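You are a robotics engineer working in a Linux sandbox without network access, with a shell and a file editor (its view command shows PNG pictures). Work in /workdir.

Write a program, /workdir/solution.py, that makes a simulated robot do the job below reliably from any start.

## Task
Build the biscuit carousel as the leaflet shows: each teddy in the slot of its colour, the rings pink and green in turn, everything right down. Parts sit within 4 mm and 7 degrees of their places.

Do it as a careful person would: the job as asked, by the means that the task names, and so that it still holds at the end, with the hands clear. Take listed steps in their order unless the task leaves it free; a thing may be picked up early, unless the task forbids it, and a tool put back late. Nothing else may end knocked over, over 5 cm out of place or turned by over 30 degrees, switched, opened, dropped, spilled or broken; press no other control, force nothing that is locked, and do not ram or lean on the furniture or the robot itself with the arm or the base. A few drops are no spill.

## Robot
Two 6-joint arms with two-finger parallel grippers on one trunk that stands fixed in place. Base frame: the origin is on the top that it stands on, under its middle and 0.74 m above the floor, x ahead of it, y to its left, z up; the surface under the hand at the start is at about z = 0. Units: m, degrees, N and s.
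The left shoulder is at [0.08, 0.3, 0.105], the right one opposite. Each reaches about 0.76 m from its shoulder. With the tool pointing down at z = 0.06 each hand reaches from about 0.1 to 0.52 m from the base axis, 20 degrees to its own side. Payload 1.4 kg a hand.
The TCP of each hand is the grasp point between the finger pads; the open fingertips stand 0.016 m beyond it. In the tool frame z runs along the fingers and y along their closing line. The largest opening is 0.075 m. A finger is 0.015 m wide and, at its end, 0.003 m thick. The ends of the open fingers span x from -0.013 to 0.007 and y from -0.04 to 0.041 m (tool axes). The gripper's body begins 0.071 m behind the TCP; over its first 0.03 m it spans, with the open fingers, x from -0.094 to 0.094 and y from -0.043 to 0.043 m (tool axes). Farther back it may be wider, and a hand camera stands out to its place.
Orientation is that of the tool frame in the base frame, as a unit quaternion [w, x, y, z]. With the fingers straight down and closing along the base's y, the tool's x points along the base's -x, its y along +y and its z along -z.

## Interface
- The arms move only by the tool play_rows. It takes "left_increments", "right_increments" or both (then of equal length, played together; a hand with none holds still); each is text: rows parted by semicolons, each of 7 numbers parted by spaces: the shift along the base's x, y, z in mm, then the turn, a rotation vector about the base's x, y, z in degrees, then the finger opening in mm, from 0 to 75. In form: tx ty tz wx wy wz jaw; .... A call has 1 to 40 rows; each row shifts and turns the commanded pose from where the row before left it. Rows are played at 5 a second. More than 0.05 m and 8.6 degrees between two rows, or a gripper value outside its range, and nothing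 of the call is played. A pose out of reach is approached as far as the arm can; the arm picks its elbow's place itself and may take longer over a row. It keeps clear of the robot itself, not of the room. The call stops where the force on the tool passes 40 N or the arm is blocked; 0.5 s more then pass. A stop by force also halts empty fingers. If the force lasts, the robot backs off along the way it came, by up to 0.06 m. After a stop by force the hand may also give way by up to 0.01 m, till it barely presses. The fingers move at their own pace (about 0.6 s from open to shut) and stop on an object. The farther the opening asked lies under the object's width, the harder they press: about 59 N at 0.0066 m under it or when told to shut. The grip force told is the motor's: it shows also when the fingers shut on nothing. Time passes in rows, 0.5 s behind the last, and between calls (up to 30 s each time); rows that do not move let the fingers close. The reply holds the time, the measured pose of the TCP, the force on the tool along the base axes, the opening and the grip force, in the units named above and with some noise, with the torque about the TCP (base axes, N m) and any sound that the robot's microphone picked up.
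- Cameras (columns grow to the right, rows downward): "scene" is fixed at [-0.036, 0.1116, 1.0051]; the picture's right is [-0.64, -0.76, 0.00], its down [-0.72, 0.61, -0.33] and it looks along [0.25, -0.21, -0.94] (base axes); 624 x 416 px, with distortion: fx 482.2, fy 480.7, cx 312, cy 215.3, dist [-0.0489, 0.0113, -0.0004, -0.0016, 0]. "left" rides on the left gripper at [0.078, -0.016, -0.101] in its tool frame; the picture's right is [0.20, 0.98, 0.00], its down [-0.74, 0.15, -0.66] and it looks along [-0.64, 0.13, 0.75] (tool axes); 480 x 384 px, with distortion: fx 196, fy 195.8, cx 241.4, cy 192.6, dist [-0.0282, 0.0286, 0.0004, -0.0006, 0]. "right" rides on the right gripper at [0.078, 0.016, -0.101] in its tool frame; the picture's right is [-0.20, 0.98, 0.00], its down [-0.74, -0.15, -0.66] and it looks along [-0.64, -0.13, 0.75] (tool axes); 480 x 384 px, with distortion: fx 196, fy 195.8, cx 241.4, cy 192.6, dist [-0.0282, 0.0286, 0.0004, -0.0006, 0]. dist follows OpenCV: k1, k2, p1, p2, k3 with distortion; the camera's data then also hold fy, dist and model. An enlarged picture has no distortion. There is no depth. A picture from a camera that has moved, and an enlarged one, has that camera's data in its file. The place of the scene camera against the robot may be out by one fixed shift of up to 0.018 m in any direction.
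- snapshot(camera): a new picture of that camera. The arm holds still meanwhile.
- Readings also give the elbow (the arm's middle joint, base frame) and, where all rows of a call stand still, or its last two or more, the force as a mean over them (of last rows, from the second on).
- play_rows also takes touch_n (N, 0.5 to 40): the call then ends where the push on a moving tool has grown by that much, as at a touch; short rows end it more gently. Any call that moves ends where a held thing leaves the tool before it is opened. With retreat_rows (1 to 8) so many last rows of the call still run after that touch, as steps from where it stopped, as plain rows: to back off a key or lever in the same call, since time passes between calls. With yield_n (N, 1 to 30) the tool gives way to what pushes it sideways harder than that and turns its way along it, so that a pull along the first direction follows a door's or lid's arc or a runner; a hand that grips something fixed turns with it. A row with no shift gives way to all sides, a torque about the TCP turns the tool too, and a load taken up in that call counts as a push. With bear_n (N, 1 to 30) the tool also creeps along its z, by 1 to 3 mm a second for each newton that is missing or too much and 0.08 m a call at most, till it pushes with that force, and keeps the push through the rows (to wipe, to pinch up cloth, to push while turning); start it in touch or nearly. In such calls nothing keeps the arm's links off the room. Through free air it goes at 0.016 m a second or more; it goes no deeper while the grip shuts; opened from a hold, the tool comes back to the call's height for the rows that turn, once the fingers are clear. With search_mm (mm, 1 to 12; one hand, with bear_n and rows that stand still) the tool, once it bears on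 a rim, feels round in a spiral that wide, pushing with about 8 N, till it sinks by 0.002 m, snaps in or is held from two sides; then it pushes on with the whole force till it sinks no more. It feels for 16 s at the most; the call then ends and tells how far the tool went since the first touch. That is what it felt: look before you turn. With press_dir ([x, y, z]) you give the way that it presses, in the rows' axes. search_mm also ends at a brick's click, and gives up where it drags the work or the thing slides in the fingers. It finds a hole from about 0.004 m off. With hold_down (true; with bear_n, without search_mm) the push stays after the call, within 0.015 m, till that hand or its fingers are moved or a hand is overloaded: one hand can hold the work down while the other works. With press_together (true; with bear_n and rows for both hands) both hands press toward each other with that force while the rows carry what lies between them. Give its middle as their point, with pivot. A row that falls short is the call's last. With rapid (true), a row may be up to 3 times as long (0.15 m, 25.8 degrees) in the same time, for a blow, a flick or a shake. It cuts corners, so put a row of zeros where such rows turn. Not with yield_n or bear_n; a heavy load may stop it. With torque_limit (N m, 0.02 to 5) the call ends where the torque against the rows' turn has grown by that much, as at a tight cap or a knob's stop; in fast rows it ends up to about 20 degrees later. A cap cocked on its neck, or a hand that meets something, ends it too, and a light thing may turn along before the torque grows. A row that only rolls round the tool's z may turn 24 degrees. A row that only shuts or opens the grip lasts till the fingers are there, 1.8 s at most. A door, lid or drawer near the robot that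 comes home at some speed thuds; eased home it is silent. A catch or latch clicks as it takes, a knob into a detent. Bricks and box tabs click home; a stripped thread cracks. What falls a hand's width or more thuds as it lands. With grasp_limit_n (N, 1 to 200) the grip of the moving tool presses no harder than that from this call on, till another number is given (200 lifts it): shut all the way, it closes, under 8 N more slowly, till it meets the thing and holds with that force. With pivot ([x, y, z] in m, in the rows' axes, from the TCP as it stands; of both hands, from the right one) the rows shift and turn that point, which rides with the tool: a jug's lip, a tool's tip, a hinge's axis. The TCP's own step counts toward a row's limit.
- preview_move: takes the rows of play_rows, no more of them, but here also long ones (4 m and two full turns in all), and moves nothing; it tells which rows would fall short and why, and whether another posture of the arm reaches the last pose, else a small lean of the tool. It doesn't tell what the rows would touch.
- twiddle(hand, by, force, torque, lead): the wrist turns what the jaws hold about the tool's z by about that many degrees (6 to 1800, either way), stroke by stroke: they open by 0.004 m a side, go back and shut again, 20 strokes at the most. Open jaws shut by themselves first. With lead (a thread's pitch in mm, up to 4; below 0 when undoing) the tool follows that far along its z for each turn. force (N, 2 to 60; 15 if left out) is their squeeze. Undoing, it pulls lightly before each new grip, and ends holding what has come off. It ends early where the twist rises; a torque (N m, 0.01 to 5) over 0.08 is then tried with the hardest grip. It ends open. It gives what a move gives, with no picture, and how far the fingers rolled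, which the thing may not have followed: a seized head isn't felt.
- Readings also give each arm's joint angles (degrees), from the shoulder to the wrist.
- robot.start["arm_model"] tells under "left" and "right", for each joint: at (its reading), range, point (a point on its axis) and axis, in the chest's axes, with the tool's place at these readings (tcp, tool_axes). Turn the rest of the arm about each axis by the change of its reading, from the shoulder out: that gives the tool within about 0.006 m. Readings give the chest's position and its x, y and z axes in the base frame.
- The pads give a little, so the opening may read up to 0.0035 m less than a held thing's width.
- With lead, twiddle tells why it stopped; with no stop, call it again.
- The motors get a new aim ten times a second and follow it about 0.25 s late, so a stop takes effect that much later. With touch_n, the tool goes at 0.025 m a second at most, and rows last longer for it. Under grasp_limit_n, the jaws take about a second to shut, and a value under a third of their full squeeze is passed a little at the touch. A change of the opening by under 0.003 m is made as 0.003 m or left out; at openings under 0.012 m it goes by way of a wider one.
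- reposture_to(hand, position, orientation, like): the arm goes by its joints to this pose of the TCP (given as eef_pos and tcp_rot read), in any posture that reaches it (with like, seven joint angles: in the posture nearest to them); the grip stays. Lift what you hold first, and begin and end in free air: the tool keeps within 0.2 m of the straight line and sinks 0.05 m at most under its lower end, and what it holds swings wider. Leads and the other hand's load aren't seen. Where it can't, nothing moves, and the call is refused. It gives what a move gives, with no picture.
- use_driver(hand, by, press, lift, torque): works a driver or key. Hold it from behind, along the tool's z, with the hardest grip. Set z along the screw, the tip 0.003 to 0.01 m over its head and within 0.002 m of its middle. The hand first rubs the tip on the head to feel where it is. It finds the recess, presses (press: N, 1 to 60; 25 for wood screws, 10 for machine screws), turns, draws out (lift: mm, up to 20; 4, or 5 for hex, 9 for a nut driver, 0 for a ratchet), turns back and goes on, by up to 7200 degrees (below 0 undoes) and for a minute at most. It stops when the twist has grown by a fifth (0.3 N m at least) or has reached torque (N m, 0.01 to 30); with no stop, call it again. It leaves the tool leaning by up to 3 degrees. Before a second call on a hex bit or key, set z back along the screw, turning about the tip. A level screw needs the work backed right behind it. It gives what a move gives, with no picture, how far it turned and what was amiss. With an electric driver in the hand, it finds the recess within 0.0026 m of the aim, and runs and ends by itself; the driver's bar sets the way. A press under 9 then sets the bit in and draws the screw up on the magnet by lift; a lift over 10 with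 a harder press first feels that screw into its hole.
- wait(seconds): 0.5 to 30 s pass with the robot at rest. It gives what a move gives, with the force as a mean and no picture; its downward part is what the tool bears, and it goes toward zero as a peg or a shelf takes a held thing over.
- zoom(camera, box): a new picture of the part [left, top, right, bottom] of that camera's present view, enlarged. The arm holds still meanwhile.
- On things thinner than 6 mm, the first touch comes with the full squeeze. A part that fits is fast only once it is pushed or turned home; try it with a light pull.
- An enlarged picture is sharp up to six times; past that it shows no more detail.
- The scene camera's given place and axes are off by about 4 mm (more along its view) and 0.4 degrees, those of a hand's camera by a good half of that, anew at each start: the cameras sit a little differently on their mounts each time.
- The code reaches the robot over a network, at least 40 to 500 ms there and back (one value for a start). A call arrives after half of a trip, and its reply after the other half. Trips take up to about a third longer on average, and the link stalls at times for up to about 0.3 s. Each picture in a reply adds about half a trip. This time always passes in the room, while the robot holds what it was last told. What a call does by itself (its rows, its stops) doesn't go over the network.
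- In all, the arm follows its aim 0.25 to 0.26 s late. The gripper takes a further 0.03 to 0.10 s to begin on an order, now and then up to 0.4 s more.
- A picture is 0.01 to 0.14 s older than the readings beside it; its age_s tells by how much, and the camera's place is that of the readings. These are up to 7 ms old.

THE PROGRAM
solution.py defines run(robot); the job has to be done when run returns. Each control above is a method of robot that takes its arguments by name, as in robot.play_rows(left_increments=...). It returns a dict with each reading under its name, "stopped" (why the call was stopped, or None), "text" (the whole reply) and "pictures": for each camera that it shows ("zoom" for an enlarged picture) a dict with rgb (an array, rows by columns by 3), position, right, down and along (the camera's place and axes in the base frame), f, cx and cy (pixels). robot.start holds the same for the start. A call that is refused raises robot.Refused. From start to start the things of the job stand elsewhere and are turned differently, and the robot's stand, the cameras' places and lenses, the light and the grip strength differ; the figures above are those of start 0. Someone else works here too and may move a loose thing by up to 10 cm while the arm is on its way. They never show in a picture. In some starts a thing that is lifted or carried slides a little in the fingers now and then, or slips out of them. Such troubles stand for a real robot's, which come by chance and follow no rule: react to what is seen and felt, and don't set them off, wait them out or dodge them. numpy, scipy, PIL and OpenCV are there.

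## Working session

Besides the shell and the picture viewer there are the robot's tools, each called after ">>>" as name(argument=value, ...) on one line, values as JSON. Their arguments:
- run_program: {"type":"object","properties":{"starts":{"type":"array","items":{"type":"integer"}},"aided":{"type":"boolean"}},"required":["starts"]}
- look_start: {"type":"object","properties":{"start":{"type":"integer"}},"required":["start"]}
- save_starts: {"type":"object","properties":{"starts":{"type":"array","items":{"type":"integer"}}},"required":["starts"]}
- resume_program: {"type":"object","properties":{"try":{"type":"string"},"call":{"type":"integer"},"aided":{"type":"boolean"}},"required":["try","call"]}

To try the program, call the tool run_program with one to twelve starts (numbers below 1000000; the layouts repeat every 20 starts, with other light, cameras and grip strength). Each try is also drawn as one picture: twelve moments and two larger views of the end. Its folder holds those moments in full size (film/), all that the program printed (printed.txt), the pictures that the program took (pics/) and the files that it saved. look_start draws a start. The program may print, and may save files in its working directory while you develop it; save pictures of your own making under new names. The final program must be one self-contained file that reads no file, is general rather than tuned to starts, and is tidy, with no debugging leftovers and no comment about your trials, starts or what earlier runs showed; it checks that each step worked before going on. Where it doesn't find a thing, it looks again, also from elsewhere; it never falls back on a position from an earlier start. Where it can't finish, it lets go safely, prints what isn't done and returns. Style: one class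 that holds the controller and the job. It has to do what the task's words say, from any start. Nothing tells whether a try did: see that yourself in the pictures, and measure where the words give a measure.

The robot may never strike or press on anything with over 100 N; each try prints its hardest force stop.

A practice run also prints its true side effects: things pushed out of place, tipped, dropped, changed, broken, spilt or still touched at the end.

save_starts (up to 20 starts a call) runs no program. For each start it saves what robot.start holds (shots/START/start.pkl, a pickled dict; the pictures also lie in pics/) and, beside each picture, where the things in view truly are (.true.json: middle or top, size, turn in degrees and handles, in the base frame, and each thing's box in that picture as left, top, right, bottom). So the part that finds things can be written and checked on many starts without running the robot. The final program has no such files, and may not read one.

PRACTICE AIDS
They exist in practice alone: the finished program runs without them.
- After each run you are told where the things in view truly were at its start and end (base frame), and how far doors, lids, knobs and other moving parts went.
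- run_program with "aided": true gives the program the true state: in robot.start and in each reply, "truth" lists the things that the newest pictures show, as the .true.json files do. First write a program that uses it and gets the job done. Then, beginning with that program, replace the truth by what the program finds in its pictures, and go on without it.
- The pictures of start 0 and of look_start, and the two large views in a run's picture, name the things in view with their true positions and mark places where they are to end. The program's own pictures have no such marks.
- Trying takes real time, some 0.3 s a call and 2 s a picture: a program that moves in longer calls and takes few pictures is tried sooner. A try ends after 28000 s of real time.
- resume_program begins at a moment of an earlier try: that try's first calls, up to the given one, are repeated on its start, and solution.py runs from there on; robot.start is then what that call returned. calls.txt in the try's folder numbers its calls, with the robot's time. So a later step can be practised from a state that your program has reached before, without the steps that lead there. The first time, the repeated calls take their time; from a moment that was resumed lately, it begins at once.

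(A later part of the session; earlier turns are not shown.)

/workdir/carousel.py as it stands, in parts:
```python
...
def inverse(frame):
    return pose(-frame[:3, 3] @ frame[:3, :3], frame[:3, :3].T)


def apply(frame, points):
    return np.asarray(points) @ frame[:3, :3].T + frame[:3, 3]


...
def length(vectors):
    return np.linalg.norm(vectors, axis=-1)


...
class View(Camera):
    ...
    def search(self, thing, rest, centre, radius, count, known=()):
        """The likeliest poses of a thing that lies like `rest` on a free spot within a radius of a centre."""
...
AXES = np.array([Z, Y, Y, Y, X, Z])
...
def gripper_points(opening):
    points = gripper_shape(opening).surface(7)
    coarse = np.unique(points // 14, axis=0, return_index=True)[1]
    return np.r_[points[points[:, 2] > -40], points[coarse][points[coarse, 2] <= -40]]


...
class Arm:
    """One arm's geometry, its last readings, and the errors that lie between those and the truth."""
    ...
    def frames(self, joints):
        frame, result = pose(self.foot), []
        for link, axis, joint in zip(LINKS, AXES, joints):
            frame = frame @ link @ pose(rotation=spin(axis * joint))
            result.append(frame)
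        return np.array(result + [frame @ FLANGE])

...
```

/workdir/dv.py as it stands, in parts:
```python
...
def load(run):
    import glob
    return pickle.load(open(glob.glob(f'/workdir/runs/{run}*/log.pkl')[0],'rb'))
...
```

```bash
cd /workdir && cat > t14.py <<'EOF'
from dv import *
from carousel import *
import re,collections
D=pickle.load(open('runs/019_start4/prev.pkl','rb')); start=load('019')['start']
A={n:Arm(n,start) for n in('left','right')}
S=[]; why=collections.Counter()
for name,path,jaw,text,oq in D:
    m=re.search(r'\(row (\d+): ([^;]*);',text); k=int(m[1])-1 if m else 99; why[m and m[2]]+=1
    if m and 'body' not in m[2]: continue
    S+=[(name,q,jaw,0) for q in path[max(0,min(k,40)-8):k]]
    if m: S.append((name,path[k],jaw,1))
print(why)
def seg(p,a,b): t=np.clip((p-a)@(b-a)/((b-a)@(b-a)),0,1); return length(p-a-np.multiply.outer(t,b-a))
F=[]
for name,q,jaw,hit in S:
    a=A[name]; fr=a.frames(q); T=fr[-1]; cam=apply(T,a.mount[:3,3]); G=apply(T,gripper_points(jaw))
    sh,el=fr[1,:3,3],fr[2,:3,3]
    F.append([hit,seg(cam,a.foot,a.foot+[0,0,105]),seg(cam,sh,el),length(cam[:2]),seg(G,a.foot,a.foot+[0,0,105]).min(),seg(G,sh,el).min(),length(G[:,:2]).min(),*np.degrees(q),*apply(inverse(fr[0]),cam),name=='left'])
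F=np.array(F); np.set_printoptions(precision=0,linewidth=200,threshold=100000)
print('hit cam-base cam-upper cam-trunk grip-base grip-upper grip-trunk q.. cam in link1')
H=F[F[:,0]==1]; print(H[np.argsort(H[:,1:7].min(1))])
print('free min',F[F[:,0]==0][:,1:7].min(0))
pickle.dump((S,F),open('selfcol.pkl','wb'))
EOF
python3 t14.py
```

```text
Counter({None: 372, "the arm would meet the robot's body": 128})
hit cam-base cam-upper cam-trunk grip-base grip-upper grip-trunk q.. cam in link1
[[   1.  274.  244.   94.  196.  176.    1.   81.  -15.  120.   57.  -19.   63.  195.  131.  247.    0.]
 [   1.  242.  143.  124.  230.  186.    2.   80.    8.  104.   82.  -46.    8.  167.   70.  265.    0.]
 [   1.  189.  166.  145.  236.  205.    4.  -81.   -2.  115.   57.   46.   39.  184.   -3.  148.    1.]
 [   1.  307.  237.   71.  264.  208.    4.  -86.    2.   95.   77.    8.  -53.  232. -116.  268.    1.]
 [   1.  244.  224.  155.  222.  199.    6.   82.    7.  114.   61.  -39.  -74.  240.  -45.   96.    0.]
 [   1.  310.  218.  176.  251.  203.   10.   93.  -16.  110.   68.  -55.   50.  141.  114.  356.    0.]
 [   1.  212.  193.  196.  162.  142.   12.   94.   -1.  127.   58.    2.  -68.  178. -109.  140.    0.]
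 [   1.  279.  246.  196.  213.  187.   13.   90.   10.  115.   70.    7.  -86.  243. -127.  157.    0.]
 [   1.  256.  229.   85.  200.  181.   17.  -72.  -14.  133.   42.   36.  -64.  182. -134.  225.    1.]
 [   1.  144.  127.  164.  206.  183.   21.   72.  -23.  142.   21.  -57.    0.  127.   65.  127.    0.]
 [   1.  133.   91.  186.  166.  153.   25.   76.   11.  127.   68.  -44.  -12.  114.   40.  160.    0.]
 [   1.  150.  106.  169.  165.  171.   26.   71.   26.  122.   67.  -41.  -12.  143.   37.  132.    0.]
 [   1.  169.  155.  137.  173.  153.   29.   63.  -14.  153.    7.  -38.   36.  130.  108.  106.    0.]
 [   1.  339.  311.   52.  265.  222.   30.   99.  -18.  101.   73.   34.   99.  285.   59.  279.    0.]
 [   1.  217.  175.  111.  212.  196.   30.  -62.   11.  123.   51.   43.  -27.  182.  -97.  172.    1.]
 [   1.  125.   91.  200.   33.   69.  194.   45.   36.  133.   74.    3.   26.  106.   65.  115.    0.]
 [   1.   99.   82.  391.   34.   43.  282.   -1.    3.  142.   68.   -4.  -45.   64.  -70.  133.    0.]
 [   1.  249.  222.   81.  144.  125.   35.   74.   -2.  136.   57.  -34.   70.  191.  137.  186.    0.]
 [   1.   99.   70.  213.  145.  140.   35.   74.   14.  132.   66.  -50.  -26.   93.   26.  129.    0.]
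 [   1.  136.   90.  289.   56.   38.  272.   16.   -3.  137.   77.   19.  -19.   68.  -73.  197.    1.]
 [   1.  118.  110.  255.   57.   39.  327.   15.  -48.  140.   71.   -5.  -44.   41.  -91.  168.    1.]
 [   1.  218.  177.  121.  186.  165.   41.  -67.   -5.  128.   55.   44.  -38.  149. -109.  221.    1.]
 [   1.  127.  102.  405.   45.   41.  275.   -4.    4.  136.   75.    4.   52.   86.   81.  152.    1.]
 [   1.  146.  131.  417.   42.   52.  248.   10.   18.  135.   76.  -14.  -75.  112.  -94.   91.    0.]
 [   1.  192.  168.  122.   54.   42.  155.  -50.   15.  137.   81.   10.  -64.  141. -128.  133.    1.]
 [   1.  120.  111.  401.   62.   42.  239.    9.  -45.  139.   71.  -12.  -66.   60.  -88.  161.    0.]
 [   1.  177.  162.  288.   61.   43.  303.  -15.  -20.  137.   77.   -3.   68.  110.  122.  171.    0.]
 [   1.   87.   68.  222.  156.  139.   43.  -85.  -31.  141.   48.   39.   24.   84.  -14.  123.    1.]
 [   1.   79.   43.  264.   46.   49.  244.   30.  -19.  141.   79.   14.   20.   16.   39.  172.    0.]
 [   1.  127.  107.  183.  195.  180.   43.   77.    2.  130.   50.  -25.   -7.  122.   31.  120.    0.]
 [   1.  244.  228.  173.   61.   44.  150.   34.  -16.  147.   62.  -26.  106.  201.  130.  151.    0.]
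 [   1.  268.  250.   58.  197.  177.   45.   84.   -3.  130.   51.    4.   81.  241.  117.  119.    0.]
 [   1.  135.   99.  397.   58.   45.  294.   15.    9.  144.   70.   28.  -38.   78.  -87.  172.    0.]
 [   1.  135.   64.  276.   59.   45.  190.   -2.   10.  145.   80.  -52.   -4.   66.   58.  207.    0.]
 [   1.  208.  192.  113.  148.  130.   46.  -80.  -30.  153.   25.   -0.  -65.  172. -118.  113.    1.]
 [   1.   96.   47.  302.   91.   71.  247.   34.  -28.  132.   77.    5.   -7.   23.   -5.  198.    0.]
 [   1.  285.  236.   48.  210.  182.   47.   65.   12.  120.   65.  -32.   63.  237.  133.  191.    0.]
 [   1.  117.   91.  232.   64.   47.  214.   11.  -23.  142.   69.  -22.   20.   37.   78.  184.    0.]
 [   1.   88.   47.  283.   85.   65.  234.   36.  -39.  135.   76.   -0.    3.    5.   23.  190.    0.]
 [   1.   91.   48.  285.  100.   84.  212.   41.  -17.  133.   73.   -5.  -10.   46.    1.  184.    0.]
 [   1.  315.  266.  112.  140.  130.   48.  -56.   22.  128.   69.   49.  -87.  284. -131.  143.    1.]
 [   1.  138.   91.  215.   68.   49.  120.   59.  -10.  135.   77.  -22.   16.   60.   71.  208.    0.]
 [   1.   98.   49.  262.  113.   94.  177.   61.   -3.  131.   78.   35.   13.   65.   -3.  178.    0.]
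 [   1.  129.   87.  219.   49.   62.  199.  -34.   14.  133.   76.    4.  -21.   96.  -64.  162.    1.]
 [   1.   86.   70.  227.  147.  130.   50.   93.  -13.  145.   42.  -18.    3.   76.   41.  101.    0.]
 [   1.  125.   50.  369.   65.   67.  362.  -23.   20.  129.   82.   12.    1.  100.    4.  180.    0.]
 [   1.   73.   50.  271.   88.   69.  258.   17.  -49.  138.   70.   -1.    8.    3.   35.  169.    0.]
 [   1.   89.   51.  309.   93.   75.  186.   60.  -53.  131.   77.    7.    2.  -15.   12.  192.    0.]
 [   1.   71.   51.  251.   73.   61.  201.  -53.  -17.  141.   72.  -16.  -23.   35.  -43.  150.    1.]
 [   1.  156.  145.  451.   70.   52.  339.   25.  -25.  147.   64.  -15.   69.   79.  122.  162.    1.]
 [   1.   64.   52.  357.   65.   57.  197.    1.  -56.  142.   79.  -41.  -74.   45.  -41.  124.    0.]
 [   1.   97.   52.  300.  121.  103.  240.   -9.   -7.  132.   74.   33.   20.   62.  -15.  178.    1.]
 [   1.   92.   53.  338.   78.   60.  344.   23.  -38.  137.   75.  -15.   17.    2.   37.  189.    1.]
 [   1.   81.   53.  303.  112.   94.  170.  -62.  -36.  135.   68.  -22.    7.   26.   23.  178.    1.]
 [   1.  104.   53.  295.   82.   86.  162.  -41.    8.  131.   78.   18.   28.   79.   20.  169.    1.]
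 [   1.   78.   54.  258.  114.  102.  220.   40.  -14.  137.   66.   12.   11.   58.   25.  151.    0.]
 [   1.   79.   65.  353.   69.   54.  197.   22.   -9.  141.   80.  -36.  -76.   58.  -53.  104.    0.]
 [   1.   89.   55.  300.   90.  100.  262.   32.    8.  134.   66.    7.  -10.   80.  -12.  144.    0.]
 [   1.  108.   56.  255.  119.  100.  125.   53.   -9.  131.   77.  -34.  -18.   58.   19.  193.    0.]
 [   1.   73.   56.  328.  111.  104.  238.  -46.    0.  146.   58.  -66.   -5.   45.   50.  133.    1.]
 [   1.   74.   56.  303.  133.  116.  155.  -30.  -47.  131.   79.   48.   49.   29.    5.  173.    1.]
 [   1.  101.   56.  237.   86.   90.  108.  -62.    0.  133.   72.   14.    3.   70.  -26.  173.    1.]
 [   1.   90.   57.  332.  112.  112.  314.  -13.   -3.  134.   66.  -12.   -8.   72.   13.  157.    0.]
 [   1.   71.   57.  314.  133.  119.  325.   14.  -51.  133.   72.  -42.  -27.   32.   -7.  168.    1.]
 [   1.  114.   57.  307.  100.   82.  167.   63.  -15.  135.   78.   39.   -6.   36.  -39.  206.    0.]
 [   1.  111.   57.  342.   94.   79.  330.   10.  -36.  135.   79.  -37.    7.   -4.   39.  209.    1.]
 [   1.   89.   58.  266.  132.  114.  143.  -52.  -13.  133.   66.   12.   12.   65.   -3.  165.    1.]
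 [   1.  163.  156.  446.   77.   58.  265.  -10.  -56.  154.   58.  -18.   83.   62.  134.  173.    1.]
 [   1.   95.   58.  279.  142.  125.  192.  -17.  -17.  132.   74.   50.   26.   52.  -26.  181.    1.]
 [   1.   82.   58.  317.  131.  113.  317.   14.  -40.  133.   67.   18.   15.   32.   -5.  180.    1.]
 [   1.   81.   59.  356.  116.   99.  319.   -8.  -10.  135.   67.  -21.  -33.   67.  -24.  144.    0.]
 [   1.   88.   59.  347.  104.   91.  316.   -4.  -47.  139.   70.   45.   -5.   -4.  -43.  182.    0.]
 [   1.  152.  130.  442.   76.   59.  332.   13.   -2.  139.   69.  -14.   55.   94.  105.  163.    1.]
 [   1.   85.   59.  239.   92.  117.  179.  -58.   12.  135.   65.  -22.  -14.   81.  -17.  122.    1.]
 [   1.   86.   60.  266.  142.  125.  105.  -60.  -35.  132.   68.   38.   22.   38.  -17.  180.    1.]
 [   1.   86.   60.  311.  136.  118.  309.    2.  -14.  134.   63.  -12.   -8.   68.   14.  156.    0.]
 [   1.   82.   60.  342.  111.   94.  270.  -13.   -7.  136.   67.   22.   37.   68.   31.  139.    1.]
 [   1.  186.  148.  458.   72.   61.  363.  -29.   -8.  148.   74.   42.  -61.   95. -118.  212.    0.]
 [   1.   88.   61.  336.  118.  117.  369.   -9.    4.  134.   65.   22.   10.   82.    9.  134.    0.]
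 [   1.  161.  123.  417.   78.   61.  329.   -6.  -25.  149.   74.   44.  -49.   38. -105.  222.    0.]
 [   1.   80.   61.  257.  132.  116.   80.   66.  -11.  136.   65.  -39.  -42.   77.  -13.  125.    0.]
 [   1.  182.  113.  174.   82.   62.   78.   82.   10.  134.   83.  -36.   20.  115.   85.  217.    0.]
 [   1.   79.   62.  295.  136.  119.  186.  -40.  -28.  136.   60.   20.   27.   65.   15.  148.    1.]
 [   1.   73.   62.  269.  146.  136.  128.  -55.  -55.  136.   60.   41.   28.   42.  -12.  164.    1.]
 [   1.  206.  182.  438.   82.   62.  259.   23.  -17.  142.   75.   29.  -80.  116. -135.  208.    0.]
 [   1.  172.  133.  177.   81.   63.  159.   38.   -3.  132.   77.  -18.   35.  103.   99.  200.    0.]
 [   1.  121.  110.  207.  140.  124.   63.  -74.  -38.  156.   17.   24.   22.  121.    2.   61.    1.]
 [   1.  208.  187.  451.   80.   63.  294.   -6.  -45.  140.   79.   30.  -80.   54. -135.  255.    0.]
 [   1.  201.  186.  243.   82.   63.  267.  -11.  -48.  151.   59.   -1. -100.  154. -117.  161.    1.]
 [   1.   63.   87.  308.  120.  106.  242.   -6.    5.  150.   45.  -65.  -53.   59.   23.   31.    0.]
 [   1.   85.   64.  259.  144.  126.  160.  -31.  -30.  137.   63.   47.   16.   43.  -37.  169.    1.]
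 [   1.  147.  137.  176.   82.   64.  220.   36.  -48.  143.   65.    4.   60.   81.  109.  163.    0.]
 [   1.   79.   64.  261.  146.  129.  101.   72.  -42.  138.   53.    4.  -11.   62.  -11.  152.    0.]
 [   1.   79.   64.  299.  140.  124.  301.    4.  -44.  136.   59.    3.    2.   47.   17.  165.    0.]
 [   1.  151.  143.  337.   80.   64.  154.  -71.  -51.  138.   79.    5.   80.   57.  111.  190.    1.]
 [   1.   83.   65.  271.  148.  135.  118.  -55.  -47.  132.   67.   45.   25.   30.  -20.  180.    1.]
 [   1.   81.   65.  267.  148.  135.  147.   46.  -48.  139.   51.  -34.  -25.   69.    7.  147.    0.]
 [   1.  159.  125.  197.   77.   65.  187.  -30.    7.  133.   73.   15.  -32.  112.  -93.  170.    1.]
 [   1.   84.   65.  345.  121.  102.  309.   -7.  -40.  136.   62.  -28.   10.   34.   35.  173.    1.]
 [   1.  144.  133.  404.   82.   66.  231.   25.  -45.  137.   77.   -1.  -69.   48. -106.  189.    0.]
 [   1.   86.   66.  301.  152.  137.  259.   13.  -37.  134.   66.   54.   27.   43.  -30.  173.    1.]
 [   1.  233.  220.  147.   83.   66.  166.   33.  -41.  139.   76.  -24.   90.  124.  138.  245.    0.]
 [   1.  137.   91.  380.   82.   66.  313.    2.  -39.  139.   80.   30.  -31.   -6.  -75.  219.    0.]
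 [   1.  113.  101.  218.   85.   66.  133.   85.  -25.  141.   68.   16.   48.   76.   80.  131.    0.]
 [   1.   86.   66.  354.  155.  139.  380.   17.  -32.  140.   51.  -39.  -18.   85.    0.  121.    1.]
 [   1.  150.  123.  257.   83.   67.  270.   -2.   -2.  137.   74.  -11.   38.   92.   98.  171.    0.]
 [   1.   93.   67.  245.  147.  131.  101.   50.  -25.  135.   66.  -56.  -21.   48.   40.  174.    0.]
 [   1.   88.   68.  249.  159.  139.  192.   56.  -13.  138.   53.   33.   16.   87.    4.  111.    0.]
 [   1.   87.   68.  254.  158.  139.  162.   67.  -22.  139.   53.   50.   17.   84.  -18.  118.    0.]
 [   1.   78.   68.  250.  108.   89.  269.   11.  -47.  153.   44.   -8.   18.   49.   61.  105.    0.]
 [   1.  209.  190.  107.   83.   68.  154.   56.   -1.  131.   79.   -1.   77.  164.  123.  142.    0.]
 [   1.   86.   68.  264.  156.  137.  129.  -64.  -47.  143.   41.   -9.   12.   79.   21.  133.    1.]
 [   1.  103.   68.  279.  105.   98.  154.  -57.    1.  132.   69.    0.   22.   82.   30.  160.    1.]
 [   1.  132.  101.  252.   70.   76.  213.   -8.   30.  141.   66.   24.  -22.  100.  -83.  129.    1.]
 [   1.   89.   72.  222.  155.  140.   78.   57.    2.  141.   50.  -51.  -15.   79.   42.  113.    0.]
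 [   1.   87.   72.  355.  133.  117.  296.  -23.  -18.  144.   51.  -55.    8.   55.   55.  144.    1.]
 [   1.   90.   73.  287.   93.  109.  136.   71.   19.  145.   49.   46.  -14.   70.  -57.  110.    0.]
 [   1.   95.   78.  310.  108.   90.  140.   46.   -8.  138.   68.  -33.  -60.   83.  -45.  105.    0.]
 [   1.  188.  134.  152.  106.   83.  107.   74.    9.  134.   79.  -31.   32.  125.  102.  202.    0.]
 [   1.   95.   84.  226.  129.  133.  151.   67.   31.  130.   71.   49.   43.   94.   11.   66.    0.]
 [   1.  127.   84.  217.  108.   95.  181.   42.    7.  133.   70.  -22.    8.   92.   56.  171.    0.]
 [   1.  118.   91.  216.  105.   86.  133.   53.  -16.  142.   63.  -36.   13.   52.   75.  180.    0.]
 [   1.  147.  110.  220.   99.   86.  211.  -22.    8.  135.   71.   20.  -24.  101.  -84.  172.    1.]
 [   1.  210.  169.  163.   86.   96.   95.   37.   20.  145.   59.  -52.   52.  167.  118.  151.    0.]
 [   1.  162.  156.  389.  105.   86.  388.   26.    2.  136.   76.  -38.  -99.  153.  -52.   42.    1.]
 [   1.  162.  142.  166.  107.   87.  186.   40.   -8.  137.   66.  -11.   44.  107.  107.  162.    0.]
 [   1.  188.  160.  130.  127.  108.  130.  -54.    7.  135.   64.   22.  -44.  139. -115.  156.    1.]
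 [   1.  174.  146.  200.  112.  109.  129.   23.   21.  153.   36.  -59.   50.  132.  111.  131.    0.]]
free min [66. 45. 37. 38. 44.  2.]
```

```bash
cd /workdir && cat > t15.py <<'EOF'
from dv import *
from carousel import *
S,F=pickle.load(open('selfcol.pkl','rb')); start=load('019')['start']
A={n:Arm(n,start) for n in('left','right')}
def seg(p,a,b): t=np.clip((p-a)@(b-a)/((b-a)@(b-a)),0,1); return length(p-a-np.multiply.outer(t,b-a))
def feats(a,q,jaw):
    fr=a.frames(q); T=fr[-1]; sh,el=fr[1,:3,3],fr[2,:3,3]; m=a.mount[:3,3]
    cam=apply(T,m); G=apply(T,gripper_points(jaw)); mot=apply(T,[(-44,0,-130),(-44,0,-166)]); wr=fr[3:5,:3,3]
    return [seg(cam,a.foot+[20*np.cos(q[0]),20*np.sin(q[0]),0],sh),seg(cam,sh,el),seg(G,a.foot,sh).min(),seg(G,sh,el).min(),seg(mot,sh,el).min(),seg(wr,sh,el).min(),min(length(G[:,:2]).min(),length(cam[:2])-15),min(length(np.r_[mot,wr,np.linspace(el,wr[0],6)][:,:2]))]
X_=np.array([feats(A[n],q,j) for n,q,j,h in S]); y=np.array([s[3] for s in S]); Q=np.degrees([s[1] for s in S])
np.set_printoptions(precision=0,linewidth=200,threshold=100000)
print('018',np.array(feats(A['right'],np.radians([-6,-27.4,143.5,38.5,-3.5,-3.2]),20)))
for th in ([80,73,70,69,0,0,65,0],[85,78,75,75,0,0,65,0],[85,80,88,88,0,0,65,0]):
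    bad=(X_<th).any(1); print(th,'missed',(y&~bad).sum(),'false',((1-y)&bad).sum(),'of',(1-y).sum())
    print(np.c_[X_,Q,[s[2] for s in S],[s[0]=='left' for s in S]][(y==1)&~bad])
for k in range(8): print(k,np.percentile(X_[y==0,k],[0,0.5,2]))
EOF
python3 t15.py
```

```text
018 [ 76.  76. 150. 150. 190. 191. 320. 292.]
[80, 73, 70, 69, 0, 0, 65, 0] missed 9 false 742 of 4000
[[160. 146. 104. 109. 151. 151. 129. 282.  23.  21. 153.  36. -59.  50.  20.   0.]
 [173. 160. 108. 108. 180. 191. 115. 212. -54.   7. 135.  64.  22. -44.  20.   1.]
 [149. 142.  87.  87. 169. 183. 151. 264.  40.  -8. 137.  66. -11.  44.  20.   0.]
 [113.  84.  94.  95. 179. 191. 181. 254.  42.   7. 133.  70. -22.   8.  20.   0.]
 [110.  91.  86.  86. 157. 168. 133. 210.  53. -16. 142.  63. -36.  13.  20.   0.]
 [194. 169.  84.  96. 154. 160.  95. 251.  37.  20. 145.  59. -52.  52.  75.   0.]
 [143. 156.  86.  86. 159. 173. 374. 324.  26.   2. 136.  76. -38. -99.  20.   1.]
 [175. 134.  89.  83. 160. 176. 107. 140.  74.   9. 134.  79. -31.  32.  20.   0.]
 [134. 110.  85.  86. 169. 183. 205. 300. -22.   8. 135.  71.  20. -24.  20.   1.]]
[85, 78, 75, 75, 0, 0, 65, 0] missed 9 false 899 of 4000
[[160. 146. 104. 109. 151. 151. 129. 282.  23.  21. 153.  36. -59.  50.  20.   0.]
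 [173. 160. 108. 108. 180. 191. 115. 212. -54.   7. 135.  64.  22. -44.  20.   1.]
 [149. 142.  87.  87. 169. 183. 151. 264.  40.  -8. 137.  66. -11.  44.  20.   0.]
 [113.  84.  94.  95. 179. 191. 181. 254.  42.   7. 133.  70. -22.   8.  20.   0.]
 [110.  91.  86.  86. 157. 168. 133. 210.  53. -16. 142.  63. -36.  13.  20.   0.]
 [194. 169.  84.  96. 154. 160.  95. 251.  37.  20. 145.  59. -52.  52.  75.   0.]
 [143. 156.  86.  86. 159. 173. 374. 324.  26.   2. 136.  76. -38. -99.  20.   1.]
 [175. 134.  89.  83. 160. 176. 107. 140.  74.   9. 134.  79. -31.  32.  20.   0.]
 [134. 110.  85.  86. 169. 183. 205. 300. -22.   8. 135.  71.  20. -24.  20.   1.]]
[85, 80, 88, 88, 0, 0, 65, 0] missed 3 false 1074 of 4000
[[160. 146. 104. 109. 151. 151. 129. 282.  23.  21. 153.  36. -59.  50.  20.   0.]
 [173. 160. 108. 108. 180. 191. 115. 212. -54.   7. 135.  64.  22. -44.  20.   1.]
 [113.  84.  94.  95. 179. 191. 181. 254.  42.   7. 133.  70. -22.   8.  20.   0.]]
0 [49. 65. 73.]
1 [45. 54. 62.]
2 [34. 48. 59.]
3 [44. 50. 60.]
4 [ 99. 121. 137.]
5 [108. 129. 147.]
6 [ 2. 11. 32.]
7 [ 33.  86. 112.]
```

```bash
cd /workdir && cat >> t15.py <<'EOF'
print()
bad=(X_<[80,73,70,69,0,0,65,0]).any(1)
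for k in np.nonzero((y==1)&(X_[:,6]>65)&(X_[:,1]>80)&(X_[:,0]>85))[0]:
    n,q,j,h=S[k]; a=A[n]; fr=a.frames(q); T=fr[-1]; G=apply(T,gripper_points(j)); d=seg(G,fr[1,:3,3],fr[2,:3,3]); d2=seg(G,a.foot,fr[1,:3,3]); i=np.argmin(np.minimum(d,d2))
    ax=np.linspace(fr[1,:3,3],fr[2,:3,3],50); ax=np.r_[ax,np.linspace(a.foot,fr[1,:3,3],20)]; near=ax[np.argmin(length(ax-G[i]))]
    print(n[0],j,'tcp',T[:3,3]-a.foot,'d',round(min(d[i],d2[i])),'pt',gripper_points(j)[i],'axis in tool',apply(inverse(T),near),'z',near[2].round(),'' if bad[k] else '<<<')
EOF
python3 t15.py | tail -62
```

```text
 [113.  84.  94.  95. 179. 191. 181. 254.  42.   7. 133.  70. -22.   8.  20.   0.]
 [110.  91.  86.  86. 157. 168. 133. 210.  53. -16. 142.  63. -36.  13.  20.   0.]
 [194. 169.  84.  96. 154. 160.  95. 251.  37.  20. 145.  59. -52.  52.  75.   0.]
 [143. 156.  86.  86. 159. 173. 374. 324.  26.   2. 136.  76. -38. -99.  20.   1.]
 [175. 134.  89.  83. 160. 176. 107. 140.  74.   9. 134.  79. -31.  32.  20.   0.]
 [134. 110.  85.  86. 169. 183. 205. 300. -22.   8. 135.  71.  20. -24.  20.   1.]]
[85, 80, 88, 88, 0, 0, 65, 0] missed 3 false 1074 of 4000
[[160. 146. 104. 109. 151. 151. 129. 282.  23.  21. 153.  36. -59.  50.  20.   0.]
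 [173. 160. 108. 108. 180. 191. 115. 212. -54.   7. 135.  64.  22. -44.  20.   1.]
 [113.  84.  94.  95. 179. 191. 181. 254.  42.   7. 133.  70. -22.   8.  20.   0.]]
0 [49. 65. 73.]
1 [45. 54. 62.]
2 [34. 48. 59.]
3 [44. 50. 60.]
4 [ 99. 121. 137.]
5 [108. 129. 147.]
6 [ 2. 11. 32.]
7 [ 33.  86. 112.]

l 75 tcp [ 66. 122.  45.] d 52 pt [-21. -63. -71.] axis in tool [ -27. -115.  -70.] z 105.0 
r 20 tcp [114.  11. 100.] d 66 pt [ -3.  30. -35.] axis in tool [ -4.  94. -19.] z 105.0 
l 20 tcp [ 63. -95. 108.] d 64 pt [ -9. -30. -36.] axis in tool [-14. -92. -18.] z 105.0 
r 75 tcp [-97. 101.  95.] d 62 pt [  6. -64. -64.] axis in tool [  35. -116.  -52.] z 137.0 
l 20 tcp [148.  70.  75.] d 58 pt [-55. -43. -92.] axis in tool [ -53. -100.  -99.] z 105.0 
r 20 tcp [ 23. 110.  51.] d 66 pt [  4. -43. -63.] axis in tool [ 63. -70. -50.] z 105.0 
r 20 tcp [ 35. 190.  16.] d 104 pt [  1. -43. -92.] axis in tool [   7. -136. -137.] z 72.0 <<<
r 20 tcp [  85. -129.  136.] d 63 pt [-97.  43. -70.] axis in tool [-100.   99.  -41.] z 105.0 
l 20 tcp [   1. -155.   31.] d 108 pt [  4.  43. -70.] axis in tool [ 37. 145. -52.] z 105.0 <<<
r 20 tcp [ 94. 101.  83.] d 64 pt [  4. -43. -63.] axis in tool [  24. -103.  -58.] z 105.0 
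l 75 tcp [ 87. -44.  69.] d 38 pt [  9.  58. -35.] axis in tool [ 39.  79. -25.] z 105.0 
r 75 tcp [ 51. 169.  42.] d 43 pt [-93. -64. -71.] axis in tool [-120.  -98.  -75.] z 99.0 
r 20 tcp [ 74. -99. 120.] d 66 pt [  4.  43. -70.] axis in tool [ 17. 107. -60.] z 130.0 
r 75 tcp [26. 41. 16.] d 28 pt [  6. -38.  16.] axis in tool [ 26. -23.  30.] z 33.0 
l 75 tcp [79. 96. 38.] d 59 pt [  1. -62. -50.] axis in tool [   2. -120.  -43.] z 105.0 
l 75 tcp [111.  13.  90.] d 39 pt [  9.  58. -37.] axis in tool [ 45.  72. -38.] z 105.0 
r 75 tcp [ 84. -84.  47.] d 44 pt [  1.  63. -59.] axis in tool [ -1. 107. -58.] z 99.0 
r 20 tcp [ 54. 125.  44.] d 87 pt [  4. -43. -63.] axis in tool [  44. -118.  -44.] z 105.0 <<<
r 75 tcp [76. 12. 12.] d 35 pt [ 6. 38. 16.] axis in tool [25. 63. 33.] z 39.0 
r 20 tcp [139. -70.  82.] d 62 pt [-84.  43. -70.] axis in tool [-90. 102. -50.] z 105.0 
r 20 tcp [ 32. 121.  45.] d 94 pt [  9. -30. -35.] axis in tool [ 87. -79. -19.] z 88.0 <<<
r 75 tcp [ 37. 123.  75.] d 63 pt [  9. -58. -35.] axis in tool [  33. -111.  -13.] z 105.0 
l 75 tcp [ 47. -64.  41.] d 41 pt [ 6. 38. 16.] axis in tool [40. 47. 37.] z 50.0 
r 20 tcp [-20. 150.  70.] d 86 pt [  4. -43. -78.] axis in tool [ 74. -92. -80.] z 105.0 <<<
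r 75 tcp [ 26. 121.  53.] d 68 pt [-20. -53. -25.] axis in tool [ -21. -116.    1.] z 105.0 
l 75 tcp [-12. -93.  50.] d 39 pt [-33.  50. -20.] axis in tool [-38.  83.   0.] z 88.0 
r 20 tcp [  -2. -159.   88.] d 59 pt [-97.  43. -70.] axis in tool [-95. 102. -63.] z 77.0 
r 20 tcp [ 43. 155. 122.] d 66 pt [-97. -43. -70.] axis in tool [-101. -101.  -37.] z 105.0 
r 75 tcp [73. 91. 68.] d 47 pt [  6. -64. -64.] axis in tool [ 48. -82. -54.] z 105.0 
l 75 tcp [  55. -106.   45.] d 65 pt [  9.  58. -35.] axis in tool [ 50. 105. -18.] z 99.0 
r 75 tcp [ 67. -22.  16.] d 29 pt [ 6. 38. 16.] axis in tool [28. 55. 25.] z 28.0 
r 20 tcp [85. 55. 50.] d 67 pt [  9. -30. -35.] axis in tool [ 30. -92. -22.] z 99.0 
r 75 tcp [107.  22.  68.] d 43 pt [ -9. -58. -36.] axis in tool [-12. -96. -18.] z 105.0 
r 20 tcp [  49. -145.  102.] d 61 pt [-53.  43. -83.] axis in tool [-53. 104. -88.] z 105.0 
r 75 tcp [ -3. 188.  43.] d 84 pt [-93. -64. -71.] axis in tool [ -92. -148.  -67.] z 22.0 <<<
l 20 tcp [144. -71.  57.] d 63 pt [-66.  43. -83.] axis in tool [-61. 106. -86.] z 105.0 
l 75 tcp [82. 18. 38.] d 36 pt [  6. -38.  16.] axis in tool [ 23. -64.  33.] z 50.0 
r 75 tcp [-20. 112.  83.] d 49 pt [  9. -58. -35.] axis in tool [ 47. -86. -24.] z 105.0 
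l 20 tcp [ 34. -87.  13.] d 63 pt [  9.  31. -37.] axis in tool [ 17.  92. -24.] z 50.0 
l 20 tcp [ 70. 111.  32.] d 86 pt [  4.  43. -70.] axis in tool [ 30. 123. -49.] z 105.0 <<<
r 75 tcp [125.  15.  91.] d 42 pt [  9.  58. -37.] axis in tool [ 29.  96. -38.] z 105.0 
r 20 tcp [-78. 114.  80.] d 83 pt [  4. -43. -63.] axis in tool [  24. -123.  -53.] z 137.0 <<<
l 20 tcp [  59. -105.   44.] d 85 pt [  9.  31. -37.] axis in tool [ 55. 101. -25.] z 94.0 <<<
```

```bash
cd /workdir
cat > t16.py <<'EOF'
from dv import *
from carousel import *
R=[]
for run in ['009','010','011','012','013','014','015','016','017','018']:
    try: L=load(run); M=L['moves']
    except Exception as e: continue
    A={n:Arm(n,L['start']) for n in('left','right')}
    for name in A:
        ms=[m for m in M if m['arm']==name and not (run=='018' and m['n']>=495)]
        for m,nx in zip(ms,ms[1:]):
            if 'l0' not in nx: continue
            a=A[name]; P=np.r_[[m['q0']],m['path']]; lead=nx['l0']+nx['q0']-m['q']
            fr=a.frames(m['q']); lv=np.cross(apply(fr[-1],(-44,0,-110))-fr[:6,:3,3],-Z); tq=np.einsum('ij,ijk,ik->i',lv,fr[:6,:3,:3],AXES)
            for j in range(6):
                x=np.degrees(P[:,j]); d=np.diff(x); 
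                if abs(x-x[-1]).max()<0.04: continue
                # last monotone stretch
                k=len(x)-1
                while k>0 and abs(x[k]-x[k-1])<0.01: k-=1
                if k==0: continue
                s=np.sign(x[k]-x[k-1]); i=k
                while i>0 and (x[i]-x[i-1])*s>-0.01: i-=1
                R.append((int(run),m['n'],name=='left',j,s,abs(x[-1]-x[i]),np.degrees(lead[j]),tq[j],np.degrees(m['q'][j]-m['path'][-1][j]),np.degrees(nx['q0'][j]-m['q'][j]),len(P),np.degrees(m['l0'][j]),np.degrees(m['q'][j]),np.degrees(m['q'][j]-m['q0'][j])))
R=np.array(R); pickle.dump(R,open('servo.pkl','wb')); print(len(R))
for left in (1,0):
  for j in range(6):
    out=[]
    for lo,hi in ((0.04,0.25),(0.25,0.7),(0.7,3),(3,200)):
        r=R[(R[:,2]==left)&(R[:,3]==j)&(R[:,5]>lo)&(R[:,5]<=hi)]
        out.append(' '.join('%+.2f±%.2f(%d)'%(r[r[:,4]==s,6].mean(),r[r[:,4]==s,6].std(),(r[:,4]==s).sum()) for s in(1,-1)))
    print('LR'[1-left],j,' | '.join(out))
import matplotlib; matplotlib.use('Agg'); import matplotlib.pyplot as plt
EOF
python3 t16.py 2>&1 | grep -v Warn
```

```text
2797
L 0 +0.20±0.10(28) -0.34±0.09(57) | +0.24±0.10(44) -0.36±0.11(59) | +0.16±0.17(14) -0.31±0.18(7) | +0.26±0.27(33) -0.18±0.42(30)
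L 1 +0.55±0.35(38) -0.60±0.37(51) | +0.70±0.25(30) -0.73±0.34(50) | +0.68±0.35(41) -1.04±0.38(38) | +0.50±0.31(36) -0.54±0.25(46)
L 2 +0.61±0.31(27) -0.37±0.27(19) | +0.60±0.30(28) -0.55±0.37(18) | +0.79±0.49(70) -0.47±0.46(7) | +0.82±0.42(103) -0.59±0.49(64)
L 3 +0.16±0.28(18) -0.58±0.27(29) | +0.31±0.28(14) -0.82±0.28(27) | +0.37±0.33(3) -0.79±0.41(76) | +0.24±0.34(58) -0.91±0.43(111)
L 4 +0.32±0.18(79) -0.38±0.14(67) | +0.34±0.20(28) -0.48±0.22(41) | +0.43±0.24(18) -0.48±0.26(11) | +0.51±0.27(28) -0.43±0.40(23)
L 5 +0.18±0.13(75) -0.31±0.15(83) | +0.20±0.17(24) -0.36±0.18(36) | +0.30±0.24(13) -0.33±0.35(13) | +0.34±0.26(26) -0.34±0.40(26)
R 0 +0.32±0.12(15) -0.16±0.08(5) | +0.38±0.14(32) -0.12±0.21(28) | +0.46±0.14(8) -0.15±0.12(8) | +0.41±0.32(28) -0.09±0.32(21)
R 1 +0.41±0.23(21) -0.66±0.21(24) | +0.29±0.34(7) -0.86±0.29(14) | +0.53±0.27(14) -1.01±0.34(12) | +0.41±0.33(28) -0.61±0.31(35)
R 2 +0.35±0.23(8) -0.51±0.31(17) | +0.55±0.27(8) -0.65±0.21(16) | +0.68±0.39(24) -0.71±0.05(3) | +0.70±0.29(51) -0.45±0.43(37)
R 3 +0.32±0.28(14) -0.51±0.26(13) | +0.34±0.19(9) -0.58±0.34(10) | +0.48±0.06(8) -0.79±0.46(16) | +0.37±0.36(32) -0.71±0.37(56)
R 4 +0.42±0.15(37) -0.17±0.25(24) | +0.52±0.17(22) -0.15±0.24(10) | +0.54±0.13(11) -0.18±0.17(8) | +0.62±0.36(23) -0.28±0.28(16)
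R 5 +0.34±0.16(40) -0.17±0.14(25) | +0.45±0.14(17) -0.21±0.18(8) | +0.40±0.09(8) -0.04±0.28(8) | +0.52±0.22(24) -0.21±0.30(21)
Traceback (most recent call last):
  File "/workdir/t16.py", line 32, in <module>
    import matplotlib; matplotlib.use('Agg'); import matplotlib.pyplot as plt
    ^^^^^^^^^^^^^^^^^
ModuleNotFoundError: No module named 'matplotlib'
```

```bash
cd /workdir && cat > t17.py <<'EOF'
import numpy as np,pickle
np.set_printoptions(precision=2,suppress=True,linewidth=170)
R=pickle.load(open('servo.pkl','rb'))
for j in range(6):
    out={k:[] for k in('same','rev','far')}
    for left in(0,1):
        r=R[(R[:,2]==left)&(R[:,3]==j)&(abs(R[:,13])>0.1)&(abs(R[:,6])<1.9)]
        A=np.c_[np.ones(len(r)),r[:,4],r[:,7]/300,r[:,4]*abs(r[:,7])/300,r[:,4]*(r[:,5]>0.7)]
        if j in(0,5): A=A[:,[0,1,4]]
        c=np.linalg.lstsq(A,r[:,6],rcond=None)[0]; e=r[:,6]-A@c; print('LR'[1-left],j,c,'rms %.2f'%e.std())
        for k in range(1,len(r)):
            if r[k,0]!=r[k-1,0]: continue
            dq=abs(r[k,12]-r[k-1,12]); out['far' if dq>2 else 'same' if r[k,4]==r[k-1,4] else 'rev'].append((e[k-1],e[k]))
    print('   ',{k:'%.2f(%d)'%(np.corrcoef(np.array(v).T)[0,1],len(v)) for k,v in out.items()})
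    # periodicity in angle
    r=R[(R[:,2]==1)&(R[:,3]==j)&(abs(R[:,13])>0.1)&(abs(R[:,6])<1.9)]; A=np.c_[np.ones(len(r)),r[:,4]]; e=r[:,6]-A@np.linalg.lstsq(A,r[:,6],rcond=None)[0]
    per=np.exp(np.linspace(np.log(0.5),np.log(120),3000)); 
    for nm,ee in(('bias',e),('fric',e*r[:,4])):
        p=abs(np.exp(2j*np.pi*r[:,12][None]/per[:,None])@ee)/len(r)*2; print('      ',nm,'period %.2f amp %.2f'%(per[p.argmax()],p.max()),end='')
    print()
EOF
python3 t17.py
```

```text
R 0 [0.13 0.24 0.03] rms 0.23
L 0 [-0.04  0.28 -0.05] rms 0.21
    {'same': '0.27(112)', 'rev': '0.24(148)', 'far': '-0.02(111)'}
       bias period 2.76 amp 0.08       fric period 4.28 amp 0.07
R 1 [-0.01  0.02 -0.2   0.47  0.15] rms 0.28
L 1 [-0.1  -0.09  0.02  0.5   0.21] rms 0.36
    {'same': '0.40(132)', 'rev': '0.38(120)', 'far': '0.10(152)'}
       bias period 19.73 amp 0.12       fric period 120.00 amp 0.18
R 2 [ 0.12  0.59 -0.06 -0.08  0.09] rms 0.35
L 2 [ 0.51 -0.8  -0.39  1.2   0.24] rms 0.41
    {'same': '0.46(94)', 'rev': '0.31(73)', 'far': '0.13(278)'}
       bias period 38.15 amp 0.18       fric period 1.36 amp 0.14
R 3 [-0.2   0.38  0.32 -0.04  0.18] rms 0.33
L 3 [-0.14  0.26 -0.65  0.62  0.17] rms 0.38
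    {'same': '0.62(91)', 'rev': '0.35(88)', 'far': '0.28(269)'}
       bias period 35.21 amp 0.15       fric period 9.46 amp 0.11
R 4 [ 0.16  0.27 -0.43  0.99  0.11] rms 0.24
L 4 [-0.04  0.32 -1.42  1.69  0.04] rms 0.21
    {'same': '0.28(106)', 'rev': '0.18(184)', 'far': '0.02(95)'}
       bias period 33.21 amp 0.10       fric period 87.79 amp 0.09
R 5 [0.12 0.25 0.08] rms 0.21
L 5 [-0.04  0.23  0.1 ] rms 0.21
    {'same': '0.38(80)', 'rev': '0.19(210)', 'far': '-0.06(99)'}
       bias period 3.91 amp 0.08       fric period 0.51 amp 0.08
```

```bash
cd /workdir && cat > solution.py <<'EOF'
def run(robot):
    r=robot.wait(seconds=0.5); print(r['text'])
EOF
```

```text
(no output)
```

>>> resume_program(try="018_start4", call=452, aided=true)

```text
start 4: the program ran to its end; ended at 893 s after 1 calls; force stops 0; side effects: cr kiss0 broken; cr kiss0 is still touched; picture: runs/020_start4/film.png
truly, at the start (base frame, m): carousel base middle [0.364, -0.054, 0.065], turned -89.0 degrees; carousel teddy middle [0.401, 0.175, 0.042], turned -90.0 degrees; striped sugar pole middle [0.466, 0.301, 0.067], turned -90.0 degrees; meringue middle [0.267, -0.217, 0.017], turned -87.0 degrees; carousel teddy middle [0.401, 0.295, 0.042], turned -90.0 degrees; striped sugar pole middle [0.466, 0.253, 0.067], turned -90.0 degrees; meringue middle [0.27, -0.267, 0.017], turned -87.0 degrees; carousel teddy middle [0.401, 0.115, 0.042], turned -90.0 degrees; striped sugar pole middle [0.466, 0.205, 0.067], turned -90.0 degrees; meringue middle [0.272, -0.317, 0.017], turned -87.0 degrees; carousel teddy middle [0.401, 0.235, 0.042], turned -90.0 degrees; striped sugar pole middle [0.466, 0.157, 0.067], turned -90.0 degrees; meringue middle [0.275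, -0.367, 0.017], turned -87.0 degrees; ring biscuit middle [0.315, 0.315, 0.016], turned 150.0 degrees; ring biscuit middle [0.331, 0.205, 0.016], turned -90.0 degrees; ring biscuit middle [0.331, 0.123, 0.016], turned -90.0 degrees
truly, at the end (base frame, m): carousel base middle [0.364, -0.054, 0.065], turned -90.0 degrees; carousel teddy middle [0.306, -0.054, 0.047], turned -90.0 degrees; striped sugar pole middle [0.406, -0.096, 0.067], turned -139.0 degrees; meringue middle [0.266, -0.216, 0.062], turned -83.0 degrees; carousel teddy middle [0.364, -0.112, 0.047], turned 180.0 degrees; striped sugar pole middle [0.406, -0.011, 0.067], turned -128.0 degrees; meringue middle [0.27, -0.267, 0.017], turned -87.0 degrees; carousel teddy middle [0.422, -0.054, 0.047], turned -90.0 degrees; striped sugar pole middle [0.322, -0.096, 0.067], turned -118.0 degrees; meringue middle [0.272, -0.317, 0.017], turned -87.0 degrees; carousel teddy middle [0.364, 0.005, 0.047], turned 0.0 degrees; striped sugar pole middle [0.321, -0.012, 0.067], turned -116.0 degrees; meringue middle [0.405, -0.095, 0.129], turned -27.0 degrees; ring biscuit middle [0.364, -0.054, 0.068], turned 137.0 degrees; ring biscuit middle [0.364, -0.053, 0.084], turned -134.0 degrees; ring biscuit middle [0.364, -0.053, 0.1], turned -134.0 degrees
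time_s: 893.0
left_eef_pos: [0.2958, 0.0772, 0.2624]
left_tcp_rot: [0.44, 0.344, 0.808, -0.19]
left_force: [1.0, -0.2, 1.9]
left_mean force: [0.96, -0.35, 1.25]
left_moment: [0.01, 0.01, -0.01]
left_gripper_width: 0.0745
left_grasp_force: 0.0
left_joint angles: [41.6, -24.8, 0.0, 108.8, 38.9, 86.0, -2.3]
left_elbow: [-0.008, 0.3601, 0.345]
right_eef_pos: [0.2624, -0.2212, 0.0697]
right_tcp_rot: [0.161, -0.575, 0.788, 0.151]
right_force: [0.5, -0.5, -0.8]
right_mean force: [-0.03, -0.12, -1.36]
right_moment: [-0.01, -0.09, 0.01]
right_gripper_width: 0.018
right_grasp_force: 9.7
right_joint angles: [12.9, -16.5, 0.0, 131.0, 54.6, 66.8, -57.1]
right_elbow: [0.0058, -0.312, 0.3579]
chest position: [0.0001, 0.0001, 0.1052]
chest axes: [[1.0, 0.0, 0.0], [0.0, 1.0, 0.0], [0.0, 0.0, 1.0]]
```

```bash
cd /workdir && python3 -c "
import dv
L=dv.load('018')
for i,l in enumerate(L['log']):
    if 'grasp_limit_n' in l['kw']:
        for j in (i-1,i,i+1): r=L['log'][j]['r']; print(j+398,{k:v for k,v in r.items() if k in('time_s','right_eef_pos','right_force','right_gripper_width','right_grasp_force','heard')},[t['centre'] for t in r['truth'] if 'mering' in t['name']][:1])
        print()
"; cat > solution.py <<'EOF'
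def run(robot):
    for n in (3,5,7):
        r=robot.play_rows(right_increments='0 0 0 0 0 0 0',grasp_limit_n=n); print(n,r['time_s'],r['right_gripper_width'],r['right_grasp_force'],r.get('heard'))
        r=robot.wait(seconds=1); print(n,r['time_s'],r['right_gripper_width'],r['right_grasp_force'],r.get('heard'))
    r=robot.play_rows(right_increments=';'.join(['0 0 8 0 0 0 0']*6)); print(r['time_s'],r['right_gripper_width'],r['right_grasp_force'],r.get('heard'))
EOF
```

```text
405 {'time_s': 805.3, 'right_eef_pos': [0.3949, -0.2864, 0.0343], 'right_force': [0.2, 0.8, 1.7], 'right_gripper_width': 0.0565, 'right_grasp_force': 0.1} [[0.267, -0.217, 0.017]]
406 {'time_s': 807.3, 'right_eef_pos': [0.3945, -0.2876, 0.0318], 'right_force': [-1.7, 0.7, 0.8], 'right_gripper_width': 0.0418, 'right_grasp_force': 11.8} [[0.267, -0.217, 0.017]]
407 {'time_s': 809.4, 'right_eef_pos': [0.3911, -0.2873, 0.0703], 'right_force': [-0.6, -0.4, -2.6], 'right_gripper_width': 0.0418, 'right_grasp_force': 12.4} [[0.267, -0.217, 0.017]]

430 {'time_s': 850.6, 'right_eef_pos': [0.2748, -0.3608, 0.0224], 'right_force': [0.8, -0.2, -0.3], 'right_gripper_width': 0.0367, 'right_grasp_force': 0.1} [[0.267, -0.217, 0.017]]
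431 {'time_s': 852.7, 'right_eef_pos': [0.2758, -0.361, 0.0241], 'right_force': [1.5, -0.7, 0.1], 'right_gripper_width': 0.0205, 'right_grasp_force': 13.4} [[0.267, -0.217, 0.017]]
432 {'time_s': 854.9, 'right_eef_pos': [0.2766, -0.3608, 0.0682], 'right_force': [-0.4, 0.7, -1.2], 'right_gripper_width': 0.0202, 'right_grasp_force': 10.7} [[0.267, -0.217, 0.017]]

450 {'time_s': 887.4, 'right_eef_pos': [0.2627, -0.2227, 0.0244], 'right_force': [0.7, -0.3, 0.9], 'right_gripper_width': 0.0371, 'right_grasp_force': 0.0} [[0.267, -0.217, 0.017]]
451 {'time_s': 889.6, 'right_eef_pos': [0.2618, -0.2218, 0.0238], 'right_force': [0.2, -0.1, 2.1], 'right_gripper_width': 0.0194, 'right_grasp_force': 9.4} [[0.266, -0.216, 0.017]]
452 {'time_s': 891.8, 'right_eef_pos': [0.2623, -0.2212, 0.0696], 'right_force': [-0.6, -0.8, -1.4], 'right_gripper_width': 0.018, 'right_grasp_force': 9.6} [[0.266, -0.216, 0.062]]

470 {'time_s': 924.4, 'right_eef_pos': [0.2675, -0.2638, 0.0208], 'right_force': [0.2, 0.2, 0.5], 'right_gripper_width': 0.0371, 'right_grasp_force': 0.0} [[0.406, -0.011, 0.129]]
471 {'time_s': 926.7, 'right_eef_pos': [0.2657, -0.264, 0.0197], 'right_force': [0.6, -0.3, 2.1], 'right_gripper_width': 0.0198, 'right_grasp_force': 11.6} [[0.406, -0.011, 0.129]]
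472 {'time_s': 928.9, 'right_eef_pos': [0.2656, -0.2638, 0.0643], 'right_force': [1.0, 0.1, -1.8], 'right_gripper_width': 0.0194, 'right_grasp_force': 9.7} [[0.406, -0.011, 0.129]]

493 {'time_s': 967.5, 'right_eef_pos': [0.2656, -0.3138, 0.0259], 'right_force': [1.7, -0.8, 0.2], 'right_gripper_width': 0.0374, 'right_grasp_force': 0.0} [[0.407, -0.011, 0.129]]
494 {'time_s': 969.5, 'right_eef_pos': [0.2658, -0.3141, 0.0254], 'right_force': [-1.1, 0.7, -1.2], 'right_gripper_width': 0.0205, 'right_grasp_force': 12.4} [[0.407, -0.011, 0.129]]
495 {'time_s': 970.9, 'right_eef_pos': [0.2662, -0.3141, 0.0321], 'right_force': [0.5, -0.6, -0.8], 'right_gripper_width': 0.0202, 'right_grasp_force': 10.4} [[0.407, -0.011, 0.129]]

520 {'time_s': 1018.3, 'right_eef_pos': [0.2313, -0.1049, 0.2421], 'right_force': [0.6, 1.9, 0.0], 'right_gripper_width': 0.0749, 'right_grasp_force': 0.1} [[0.397, 0.018, 0.129]]
521 {'time_s': 1020.3, 'right_eef_pos': [0.2313, -0.1049, 0.242], 'right_force': [0.6, 0.0, 0.5], 'right_gripper_width': 0.0749, 'right_grasp_force': 0.2} [[0.397, 0.018, 0.129]]
522 {'time_s': 1022.5, 'right_eef_pos': [0.2312, -0.1049, 0.242], 'right_force': [0.2, 0.7, 0.7], 'right_gripper_width': 0.0749, 'right_grasp_force': 0.1} [[0.397, 0.018, 0.129]]
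```

>>> resume_program(try="018_start4", call=450, aided=true)

```text
start 4: the program ran to its end; ended at 899 s after 7 calls; force stops 0; side effects: cr kiss0 broken; cr kiss0 is still touched; picture: runs/021_start4/film.png
truly, at the start (base frame, m): carousel base middle [0.364, -0.054, 0.065], turned -89.0 degrees; carousel teddy middle [0.401, 0.175, 0.042], turned -90.0 degrees; striped sugar pole middle [0.466, 0.301, 0.067], turned -90.0 degrees; meringue middle [0.267, -0.217, 0.017], turned -87.0 degrees; carousel teddy middle [0.401, 0.295, 0.042], turned -90.0 degrees; striped sugar pole middle [0.466, 0.253, 0.067], turned -90.0 degrees; meringue middle [0.27, -0.267, 0.017], turned -87.0 degrees; carousel teddy middle [0.401, 0.115, 0.042], turned -90.0 degrees; striped sugar pole middle [0.466, 0.205, 0.067], turned -90.0 degrees; meringue middle [0.272, -0.317, 0.017], turned -87.0 degrees; carousel teddy middle [0.401, 0.235, 0.042], turned -90.0 degrees; striped sugar pole middle [0.466, 0.157, 0.067], turned -90.0 degrees; meringue middle [0.275, -0.367, 0.017], turned -87.0 degrees; ring biscuit middle [0.315, 0.315, 0.016], turned 150.0 degrees; ring biscuit middle [0.331, 0.205, 0.016], turned -90.0 degrees; ring biscuit middle [0.331, 0.123, 0.016], turned -90.0 degrees
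truly, at the end (base frame, m): carousel base middle [0.364, -0.054, 0.065], turned -90.0 degrees; carousel teddy middle [0.306, -0.054, 0.047], turned -90.0 degrees; striped sugar pole middle [0.406, -0.096, 0.067], turned -139.0 degrees; meringue middle [0.263, -0.217, 0.057], turned -83.0 degrees; carousel teddy middle [0.364, -0.112, 0.047], turned 180.0 degrees; striped sugar pole middle [0.406, -0.011, 0.067], turned -128.0 degrees; meringue middle [0.27, -0.267, 0.017], turned -87.0 degrees; carousel teddy middle [0.422, -0.054, 0.047], turned -90.0 degrees; striped sugar pole middle [0.322, -0.096, 0.067], turned -118.0 degrees; meringue middle [0.272, -0.317, 0.017], turned -87.0 degrees; carousel teddy middle [0.364, 0.005, 0.047], turned 0.0 degrees; striped sugar pole middle [0.321, -0.012, 0.067], turned -116.0 degrees; meringue middle [0.405, -0.095, 0.129], turned -27.0 degrees; ring biscuit middle [0.364, -0.054, 0.068], turned 137.0 degrees; ring biscuit middle [0.364, -0.053, 0.084], turned -134.0 degrees; ring biscuit middle [0.364, -0.053, 0.1], turned -134.0 degrees
3 890.1 0.0176 18.1 None
3 891.8 0.0169 4.8 None
5 892.8 0.0169 4.4 None
5 894.5 0.0169 4.6 None
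7 895.5 0.0169 4.8 None
7 897.3 0.0169 5.0 None
899.3 0.0169 4.9 None
```

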